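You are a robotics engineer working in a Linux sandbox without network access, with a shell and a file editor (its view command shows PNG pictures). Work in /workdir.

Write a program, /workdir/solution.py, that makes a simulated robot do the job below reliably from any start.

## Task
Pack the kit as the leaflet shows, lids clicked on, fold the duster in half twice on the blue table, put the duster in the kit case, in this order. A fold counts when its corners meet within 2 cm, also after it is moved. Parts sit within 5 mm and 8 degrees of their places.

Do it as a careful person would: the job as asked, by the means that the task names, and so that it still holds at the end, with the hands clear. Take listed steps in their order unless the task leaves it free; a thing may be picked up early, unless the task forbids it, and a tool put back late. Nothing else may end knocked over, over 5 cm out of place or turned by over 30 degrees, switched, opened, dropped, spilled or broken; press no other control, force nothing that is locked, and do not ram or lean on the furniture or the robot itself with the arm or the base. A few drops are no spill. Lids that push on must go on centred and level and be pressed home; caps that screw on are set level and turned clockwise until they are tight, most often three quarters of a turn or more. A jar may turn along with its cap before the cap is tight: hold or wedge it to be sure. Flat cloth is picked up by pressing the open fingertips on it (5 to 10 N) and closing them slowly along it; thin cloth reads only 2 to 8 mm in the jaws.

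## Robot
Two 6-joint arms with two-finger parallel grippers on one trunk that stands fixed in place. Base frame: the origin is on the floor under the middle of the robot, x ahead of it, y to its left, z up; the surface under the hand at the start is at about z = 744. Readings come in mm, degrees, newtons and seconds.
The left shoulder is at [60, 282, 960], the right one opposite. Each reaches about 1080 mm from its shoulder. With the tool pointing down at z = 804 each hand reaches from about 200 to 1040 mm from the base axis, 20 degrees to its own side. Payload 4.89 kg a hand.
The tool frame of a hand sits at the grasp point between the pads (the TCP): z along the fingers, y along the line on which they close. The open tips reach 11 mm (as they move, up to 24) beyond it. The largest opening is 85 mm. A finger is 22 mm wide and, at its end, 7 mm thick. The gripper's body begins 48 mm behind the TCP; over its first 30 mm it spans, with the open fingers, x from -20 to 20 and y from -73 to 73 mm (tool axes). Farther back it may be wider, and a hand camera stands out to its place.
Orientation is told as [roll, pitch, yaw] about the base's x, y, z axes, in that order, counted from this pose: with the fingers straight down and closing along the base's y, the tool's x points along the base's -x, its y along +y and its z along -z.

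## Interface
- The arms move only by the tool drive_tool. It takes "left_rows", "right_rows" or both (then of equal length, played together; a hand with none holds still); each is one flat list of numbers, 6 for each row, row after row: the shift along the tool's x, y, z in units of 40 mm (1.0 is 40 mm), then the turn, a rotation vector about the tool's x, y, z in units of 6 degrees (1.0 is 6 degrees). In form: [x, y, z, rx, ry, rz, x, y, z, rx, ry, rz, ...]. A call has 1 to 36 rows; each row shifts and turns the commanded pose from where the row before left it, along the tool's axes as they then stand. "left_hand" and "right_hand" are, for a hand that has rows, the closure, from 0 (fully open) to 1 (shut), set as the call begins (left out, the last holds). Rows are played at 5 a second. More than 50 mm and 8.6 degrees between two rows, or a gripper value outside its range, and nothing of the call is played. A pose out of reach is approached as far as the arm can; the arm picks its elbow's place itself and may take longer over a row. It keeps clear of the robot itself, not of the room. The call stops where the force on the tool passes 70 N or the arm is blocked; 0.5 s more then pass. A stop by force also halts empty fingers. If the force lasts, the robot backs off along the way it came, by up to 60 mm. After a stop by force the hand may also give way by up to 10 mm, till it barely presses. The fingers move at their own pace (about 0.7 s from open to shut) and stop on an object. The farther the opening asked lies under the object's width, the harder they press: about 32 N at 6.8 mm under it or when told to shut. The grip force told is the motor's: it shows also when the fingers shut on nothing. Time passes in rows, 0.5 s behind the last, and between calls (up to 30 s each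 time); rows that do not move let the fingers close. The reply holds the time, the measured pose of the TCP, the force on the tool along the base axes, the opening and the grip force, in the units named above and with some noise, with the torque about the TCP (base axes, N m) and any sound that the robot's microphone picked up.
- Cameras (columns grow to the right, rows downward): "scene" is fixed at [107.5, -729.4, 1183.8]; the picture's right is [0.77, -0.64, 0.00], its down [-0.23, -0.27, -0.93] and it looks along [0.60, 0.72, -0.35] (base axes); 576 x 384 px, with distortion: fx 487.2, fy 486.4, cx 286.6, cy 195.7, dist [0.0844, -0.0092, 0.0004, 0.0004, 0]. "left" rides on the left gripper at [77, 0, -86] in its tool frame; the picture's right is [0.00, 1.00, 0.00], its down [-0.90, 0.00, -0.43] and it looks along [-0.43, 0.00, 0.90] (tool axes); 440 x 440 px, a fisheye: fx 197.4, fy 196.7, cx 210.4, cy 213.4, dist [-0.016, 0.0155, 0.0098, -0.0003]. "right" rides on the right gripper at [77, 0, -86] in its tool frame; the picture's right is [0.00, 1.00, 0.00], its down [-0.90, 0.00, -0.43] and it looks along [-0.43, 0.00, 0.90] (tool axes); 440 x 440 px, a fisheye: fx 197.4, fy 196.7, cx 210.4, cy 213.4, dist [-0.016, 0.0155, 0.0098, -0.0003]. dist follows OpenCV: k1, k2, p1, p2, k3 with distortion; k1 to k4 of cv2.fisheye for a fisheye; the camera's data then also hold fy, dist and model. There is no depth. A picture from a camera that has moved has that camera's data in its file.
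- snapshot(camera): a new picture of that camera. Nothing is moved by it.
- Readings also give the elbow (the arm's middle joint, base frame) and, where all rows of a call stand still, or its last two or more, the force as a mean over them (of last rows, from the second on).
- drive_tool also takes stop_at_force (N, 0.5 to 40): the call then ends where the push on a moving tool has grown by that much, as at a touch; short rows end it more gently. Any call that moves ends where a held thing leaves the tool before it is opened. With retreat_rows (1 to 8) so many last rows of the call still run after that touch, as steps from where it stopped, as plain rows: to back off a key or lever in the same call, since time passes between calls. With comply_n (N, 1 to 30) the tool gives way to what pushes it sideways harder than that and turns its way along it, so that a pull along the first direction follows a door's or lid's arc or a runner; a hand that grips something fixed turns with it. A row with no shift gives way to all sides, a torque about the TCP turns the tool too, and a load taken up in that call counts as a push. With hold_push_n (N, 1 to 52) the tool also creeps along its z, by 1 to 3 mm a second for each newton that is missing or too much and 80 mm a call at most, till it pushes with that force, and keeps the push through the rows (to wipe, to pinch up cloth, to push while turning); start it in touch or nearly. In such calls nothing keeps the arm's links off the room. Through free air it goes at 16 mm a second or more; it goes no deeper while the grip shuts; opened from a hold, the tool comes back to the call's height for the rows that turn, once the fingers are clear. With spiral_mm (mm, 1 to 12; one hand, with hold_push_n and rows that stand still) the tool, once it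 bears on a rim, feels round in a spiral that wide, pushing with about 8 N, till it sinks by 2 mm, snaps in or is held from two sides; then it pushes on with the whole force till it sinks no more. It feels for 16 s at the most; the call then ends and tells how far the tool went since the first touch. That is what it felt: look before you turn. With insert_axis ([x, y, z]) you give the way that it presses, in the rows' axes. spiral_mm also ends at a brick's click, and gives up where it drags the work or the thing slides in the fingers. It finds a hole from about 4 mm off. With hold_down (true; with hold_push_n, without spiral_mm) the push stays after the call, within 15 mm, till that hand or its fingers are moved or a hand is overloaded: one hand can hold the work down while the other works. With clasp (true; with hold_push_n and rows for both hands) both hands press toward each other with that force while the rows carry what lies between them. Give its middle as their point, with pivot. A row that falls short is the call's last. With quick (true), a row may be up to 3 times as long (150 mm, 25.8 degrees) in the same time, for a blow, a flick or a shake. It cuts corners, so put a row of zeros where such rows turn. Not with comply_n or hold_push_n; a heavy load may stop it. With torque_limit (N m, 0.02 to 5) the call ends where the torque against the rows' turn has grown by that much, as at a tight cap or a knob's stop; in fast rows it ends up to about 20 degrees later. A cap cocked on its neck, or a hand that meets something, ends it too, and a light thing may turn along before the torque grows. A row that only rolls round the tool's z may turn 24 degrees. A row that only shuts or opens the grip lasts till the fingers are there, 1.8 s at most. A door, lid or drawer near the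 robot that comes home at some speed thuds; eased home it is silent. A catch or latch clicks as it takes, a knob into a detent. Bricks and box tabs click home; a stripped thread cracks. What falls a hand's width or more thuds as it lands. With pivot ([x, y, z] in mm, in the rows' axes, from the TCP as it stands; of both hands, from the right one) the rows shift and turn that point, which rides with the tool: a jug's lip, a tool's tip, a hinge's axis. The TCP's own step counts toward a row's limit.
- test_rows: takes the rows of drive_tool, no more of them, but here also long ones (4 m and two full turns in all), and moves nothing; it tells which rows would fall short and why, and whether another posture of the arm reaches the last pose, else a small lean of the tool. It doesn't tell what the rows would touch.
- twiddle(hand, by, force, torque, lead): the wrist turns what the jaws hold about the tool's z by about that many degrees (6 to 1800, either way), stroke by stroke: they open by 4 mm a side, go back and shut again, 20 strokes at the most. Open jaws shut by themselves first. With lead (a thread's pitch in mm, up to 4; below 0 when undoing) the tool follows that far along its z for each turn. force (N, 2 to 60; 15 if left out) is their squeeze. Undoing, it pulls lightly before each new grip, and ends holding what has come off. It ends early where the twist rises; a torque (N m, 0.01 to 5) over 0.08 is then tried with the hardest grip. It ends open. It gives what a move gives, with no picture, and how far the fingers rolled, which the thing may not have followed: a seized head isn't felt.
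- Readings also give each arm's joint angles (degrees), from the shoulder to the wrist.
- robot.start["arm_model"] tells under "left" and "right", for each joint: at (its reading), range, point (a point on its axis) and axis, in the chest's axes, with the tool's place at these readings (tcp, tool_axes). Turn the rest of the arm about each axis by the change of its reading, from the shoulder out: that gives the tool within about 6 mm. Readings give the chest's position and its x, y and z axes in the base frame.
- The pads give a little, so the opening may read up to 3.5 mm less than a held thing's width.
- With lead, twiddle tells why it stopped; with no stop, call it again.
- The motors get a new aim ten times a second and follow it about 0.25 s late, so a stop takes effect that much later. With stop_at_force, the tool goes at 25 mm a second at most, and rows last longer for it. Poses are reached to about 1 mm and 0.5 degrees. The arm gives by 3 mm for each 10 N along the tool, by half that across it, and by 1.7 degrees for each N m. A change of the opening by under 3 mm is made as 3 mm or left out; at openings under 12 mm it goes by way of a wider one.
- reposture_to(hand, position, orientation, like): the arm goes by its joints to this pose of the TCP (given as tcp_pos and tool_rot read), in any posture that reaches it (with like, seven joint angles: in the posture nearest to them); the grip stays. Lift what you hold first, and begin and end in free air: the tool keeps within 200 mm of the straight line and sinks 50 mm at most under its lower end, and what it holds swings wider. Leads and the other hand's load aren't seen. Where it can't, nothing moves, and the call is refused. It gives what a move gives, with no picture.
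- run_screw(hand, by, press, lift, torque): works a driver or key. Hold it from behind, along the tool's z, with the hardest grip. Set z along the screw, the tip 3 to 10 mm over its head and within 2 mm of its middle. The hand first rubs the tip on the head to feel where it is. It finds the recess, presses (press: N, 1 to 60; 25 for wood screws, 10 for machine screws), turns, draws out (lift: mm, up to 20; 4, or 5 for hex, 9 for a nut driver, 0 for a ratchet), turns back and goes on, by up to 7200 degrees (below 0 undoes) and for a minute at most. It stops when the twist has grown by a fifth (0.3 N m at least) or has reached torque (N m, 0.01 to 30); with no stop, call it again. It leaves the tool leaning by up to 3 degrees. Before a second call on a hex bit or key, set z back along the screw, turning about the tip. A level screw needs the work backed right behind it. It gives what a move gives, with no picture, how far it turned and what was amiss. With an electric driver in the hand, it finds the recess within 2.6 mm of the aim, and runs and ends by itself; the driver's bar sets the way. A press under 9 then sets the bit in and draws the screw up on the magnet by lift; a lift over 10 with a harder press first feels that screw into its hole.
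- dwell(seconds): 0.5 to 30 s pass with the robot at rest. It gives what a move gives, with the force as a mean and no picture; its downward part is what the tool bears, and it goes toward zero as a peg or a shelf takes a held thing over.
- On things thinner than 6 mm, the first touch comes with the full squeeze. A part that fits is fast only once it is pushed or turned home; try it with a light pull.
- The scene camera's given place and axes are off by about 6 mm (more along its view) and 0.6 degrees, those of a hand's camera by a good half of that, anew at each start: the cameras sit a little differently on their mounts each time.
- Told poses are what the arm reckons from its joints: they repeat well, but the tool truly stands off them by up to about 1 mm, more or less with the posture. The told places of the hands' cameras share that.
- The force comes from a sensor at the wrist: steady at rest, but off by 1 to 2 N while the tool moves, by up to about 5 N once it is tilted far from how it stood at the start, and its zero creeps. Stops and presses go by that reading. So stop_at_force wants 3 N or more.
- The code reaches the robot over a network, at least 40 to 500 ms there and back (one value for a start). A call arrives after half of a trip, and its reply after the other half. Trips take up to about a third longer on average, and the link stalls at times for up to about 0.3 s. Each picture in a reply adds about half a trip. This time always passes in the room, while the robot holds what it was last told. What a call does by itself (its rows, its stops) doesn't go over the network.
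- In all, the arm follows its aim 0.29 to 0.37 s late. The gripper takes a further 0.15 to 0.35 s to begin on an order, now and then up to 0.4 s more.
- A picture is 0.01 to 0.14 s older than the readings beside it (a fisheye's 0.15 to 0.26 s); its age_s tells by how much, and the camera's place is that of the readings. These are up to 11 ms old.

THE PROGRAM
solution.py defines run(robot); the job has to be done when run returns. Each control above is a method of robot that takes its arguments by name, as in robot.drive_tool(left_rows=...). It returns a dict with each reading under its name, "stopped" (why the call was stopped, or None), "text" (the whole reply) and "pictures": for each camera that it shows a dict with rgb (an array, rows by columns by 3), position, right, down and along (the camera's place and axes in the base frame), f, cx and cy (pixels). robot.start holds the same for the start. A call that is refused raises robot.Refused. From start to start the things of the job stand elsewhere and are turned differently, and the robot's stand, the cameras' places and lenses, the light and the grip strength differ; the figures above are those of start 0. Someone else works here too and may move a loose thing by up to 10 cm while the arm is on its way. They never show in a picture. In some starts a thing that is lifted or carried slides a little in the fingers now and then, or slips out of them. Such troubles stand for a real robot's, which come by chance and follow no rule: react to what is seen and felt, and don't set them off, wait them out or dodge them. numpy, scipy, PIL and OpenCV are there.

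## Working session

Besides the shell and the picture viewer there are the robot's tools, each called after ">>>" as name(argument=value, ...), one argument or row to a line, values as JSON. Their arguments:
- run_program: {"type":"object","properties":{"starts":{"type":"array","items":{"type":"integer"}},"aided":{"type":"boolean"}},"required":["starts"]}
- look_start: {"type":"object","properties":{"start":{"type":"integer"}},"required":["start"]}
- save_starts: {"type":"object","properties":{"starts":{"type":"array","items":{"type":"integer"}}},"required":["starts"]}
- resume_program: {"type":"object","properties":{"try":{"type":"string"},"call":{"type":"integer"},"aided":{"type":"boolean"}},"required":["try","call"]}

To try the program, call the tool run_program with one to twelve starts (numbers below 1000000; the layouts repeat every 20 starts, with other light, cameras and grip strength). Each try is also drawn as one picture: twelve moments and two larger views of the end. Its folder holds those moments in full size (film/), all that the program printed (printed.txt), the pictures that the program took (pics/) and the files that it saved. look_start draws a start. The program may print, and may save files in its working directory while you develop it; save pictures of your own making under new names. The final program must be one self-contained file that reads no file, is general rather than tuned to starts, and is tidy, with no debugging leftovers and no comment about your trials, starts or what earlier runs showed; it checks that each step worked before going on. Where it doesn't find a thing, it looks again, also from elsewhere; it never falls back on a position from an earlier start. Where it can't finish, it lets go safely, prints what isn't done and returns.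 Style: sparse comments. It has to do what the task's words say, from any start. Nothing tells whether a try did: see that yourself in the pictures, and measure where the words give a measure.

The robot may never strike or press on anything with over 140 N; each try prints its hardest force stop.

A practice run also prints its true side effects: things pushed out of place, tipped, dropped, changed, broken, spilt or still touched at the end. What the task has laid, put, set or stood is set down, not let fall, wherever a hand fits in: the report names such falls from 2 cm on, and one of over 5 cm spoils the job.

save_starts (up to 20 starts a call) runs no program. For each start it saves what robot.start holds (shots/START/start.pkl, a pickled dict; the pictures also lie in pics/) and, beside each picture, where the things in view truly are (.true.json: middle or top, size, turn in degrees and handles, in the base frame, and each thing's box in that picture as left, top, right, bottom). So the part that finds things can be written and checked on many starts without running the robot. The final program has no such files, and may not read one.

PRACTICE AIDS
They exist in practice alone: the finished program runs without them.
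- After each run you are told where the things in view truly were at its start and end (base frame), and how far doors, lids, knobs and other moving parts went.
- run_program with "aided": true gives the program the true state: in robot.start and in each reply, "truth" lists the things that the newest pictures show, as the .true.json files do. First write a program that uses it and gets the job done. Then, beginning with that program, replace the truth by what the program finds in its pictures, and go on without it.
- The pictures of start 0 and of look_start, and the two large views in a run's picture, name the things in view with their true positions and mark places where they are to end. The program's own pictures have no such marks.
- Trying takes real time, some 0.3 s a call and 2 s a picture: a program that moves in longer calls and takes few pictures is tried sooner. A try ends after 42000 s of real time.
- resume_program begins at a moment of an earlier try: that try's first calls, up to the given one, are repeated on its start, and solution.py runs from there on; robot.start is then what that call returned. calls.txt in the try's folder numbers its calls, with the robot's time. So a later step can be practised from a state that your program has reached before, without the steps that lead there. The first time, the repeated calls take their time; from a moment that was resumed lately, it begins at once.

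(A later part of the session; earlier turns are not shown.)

```bash
cd /workdir && grep -n "#" solution.py | cut -c1-150; grep -n -i "dbg\|open(\|pickle\|truth\|imwrite\|^import\|^from\|print(" solution.py; sed -n '1,12p' solution.py; sed -n '/^def run/,$p' solution.py
```

```text
17:TIP = 24.6  # shut fingertips beyond the TCP
29:FAULTS = (Trouble, ValueError, np.linalg.LinAlgError)  # the last two: a fit or a search had nothing to work on
98:# The kit at unit size; its true size is measured on the case.
111:# along: place in the row; seat: height of its foot when packed; hold: fingertips above its foot
318:Spot = namedtuple("Spot", "xy yaw tilt floor")  # floor: height over the table of what it rests on
374:# A pose is x, y, z of the shut fingertips, the yaw, and the fingers' lean toward x and y.
785:        sag = np.clip(part.shape.height * self.size - hold - clearance, 2, 25)  # it may slide in the fingers
1042:PLEAT, CREASE = 42, 38  # openings that gather the cloth: to spread it, to fold it
1043:FOUR_LAYERS = 2.95  # the least that they read in the jaws
1044:OVERHANG = 33  # of the folded duster's corner over the table's edge, where a finger gets under it
1045:CURL = 6  # up to this, a corner counts as flat
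1047:Sheet = namedtuple("Sheet", "outline middle area")  # the outline runs anticlockwise, a point every 2 mm
1154:        self.wiped = []  # how far the sides that were drawn over the table's edge have turned from it since
1380:        if room.gap_to_case(sheet.middle) < 50:  # it must hang clear of the kit before it leaves the case
1657:            except Trouble:  # arms that are in each other's way move as one
1679:            outer_curl = np.minimum(curls[:2], curls[2:]).max()  # of two opposite corners, one ends up outside
1687:        whim = toward(137.5 * rounds) * ramp(repeats, 4, 8) * 0.7  # so that no choice recurs for ever
2:import contextlib
3:import itertools
4:from collections import namedtuple
6:import cv2
7:import numpy as np
8:from scipy import ndimage
9:from scipy.optimize import linear_sum_assignment
10:from scipy.spatial.distance import cdist
11:from scipy.spatial.transform import Rotation
1763:        print("Done: the kit is packed and the folded duster lies in the case.")
1766:        print(f"Not done: {', '.join(to_do)} ({trouble}).")
"""Packs the cleaning kit, folds the duster twice and lays it in the case. Units: mm, degrees, N."""
import contextlib
import itertools
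from collections import namedtuple

import cv2
import numpy as np
from scipy import ndimage
from scipy.optimize import linear_sum_assignment
from scipy.spatial.distance import cdist
from scipy.spatial.transform import Rotation

def run(robot):
    rig, to_do = Rig(robot), [*PARTS, "duster"]
    try:
        room = surveyed(rig)
        packer = Packer(room)
        for part in PARTS.values():
            packer.pack(part)
            to_do.remove(part.name)
        Folder(room).finish()
        for hand in HANDS:
            room.park(hand)
        print("Done: the kit is packed and the folded duster lies in the case.")
    except FAULTS as trouble:
        give_up(rig)
        print(f"Not done: {', '.join(to_do)} ({trouble}).")
```

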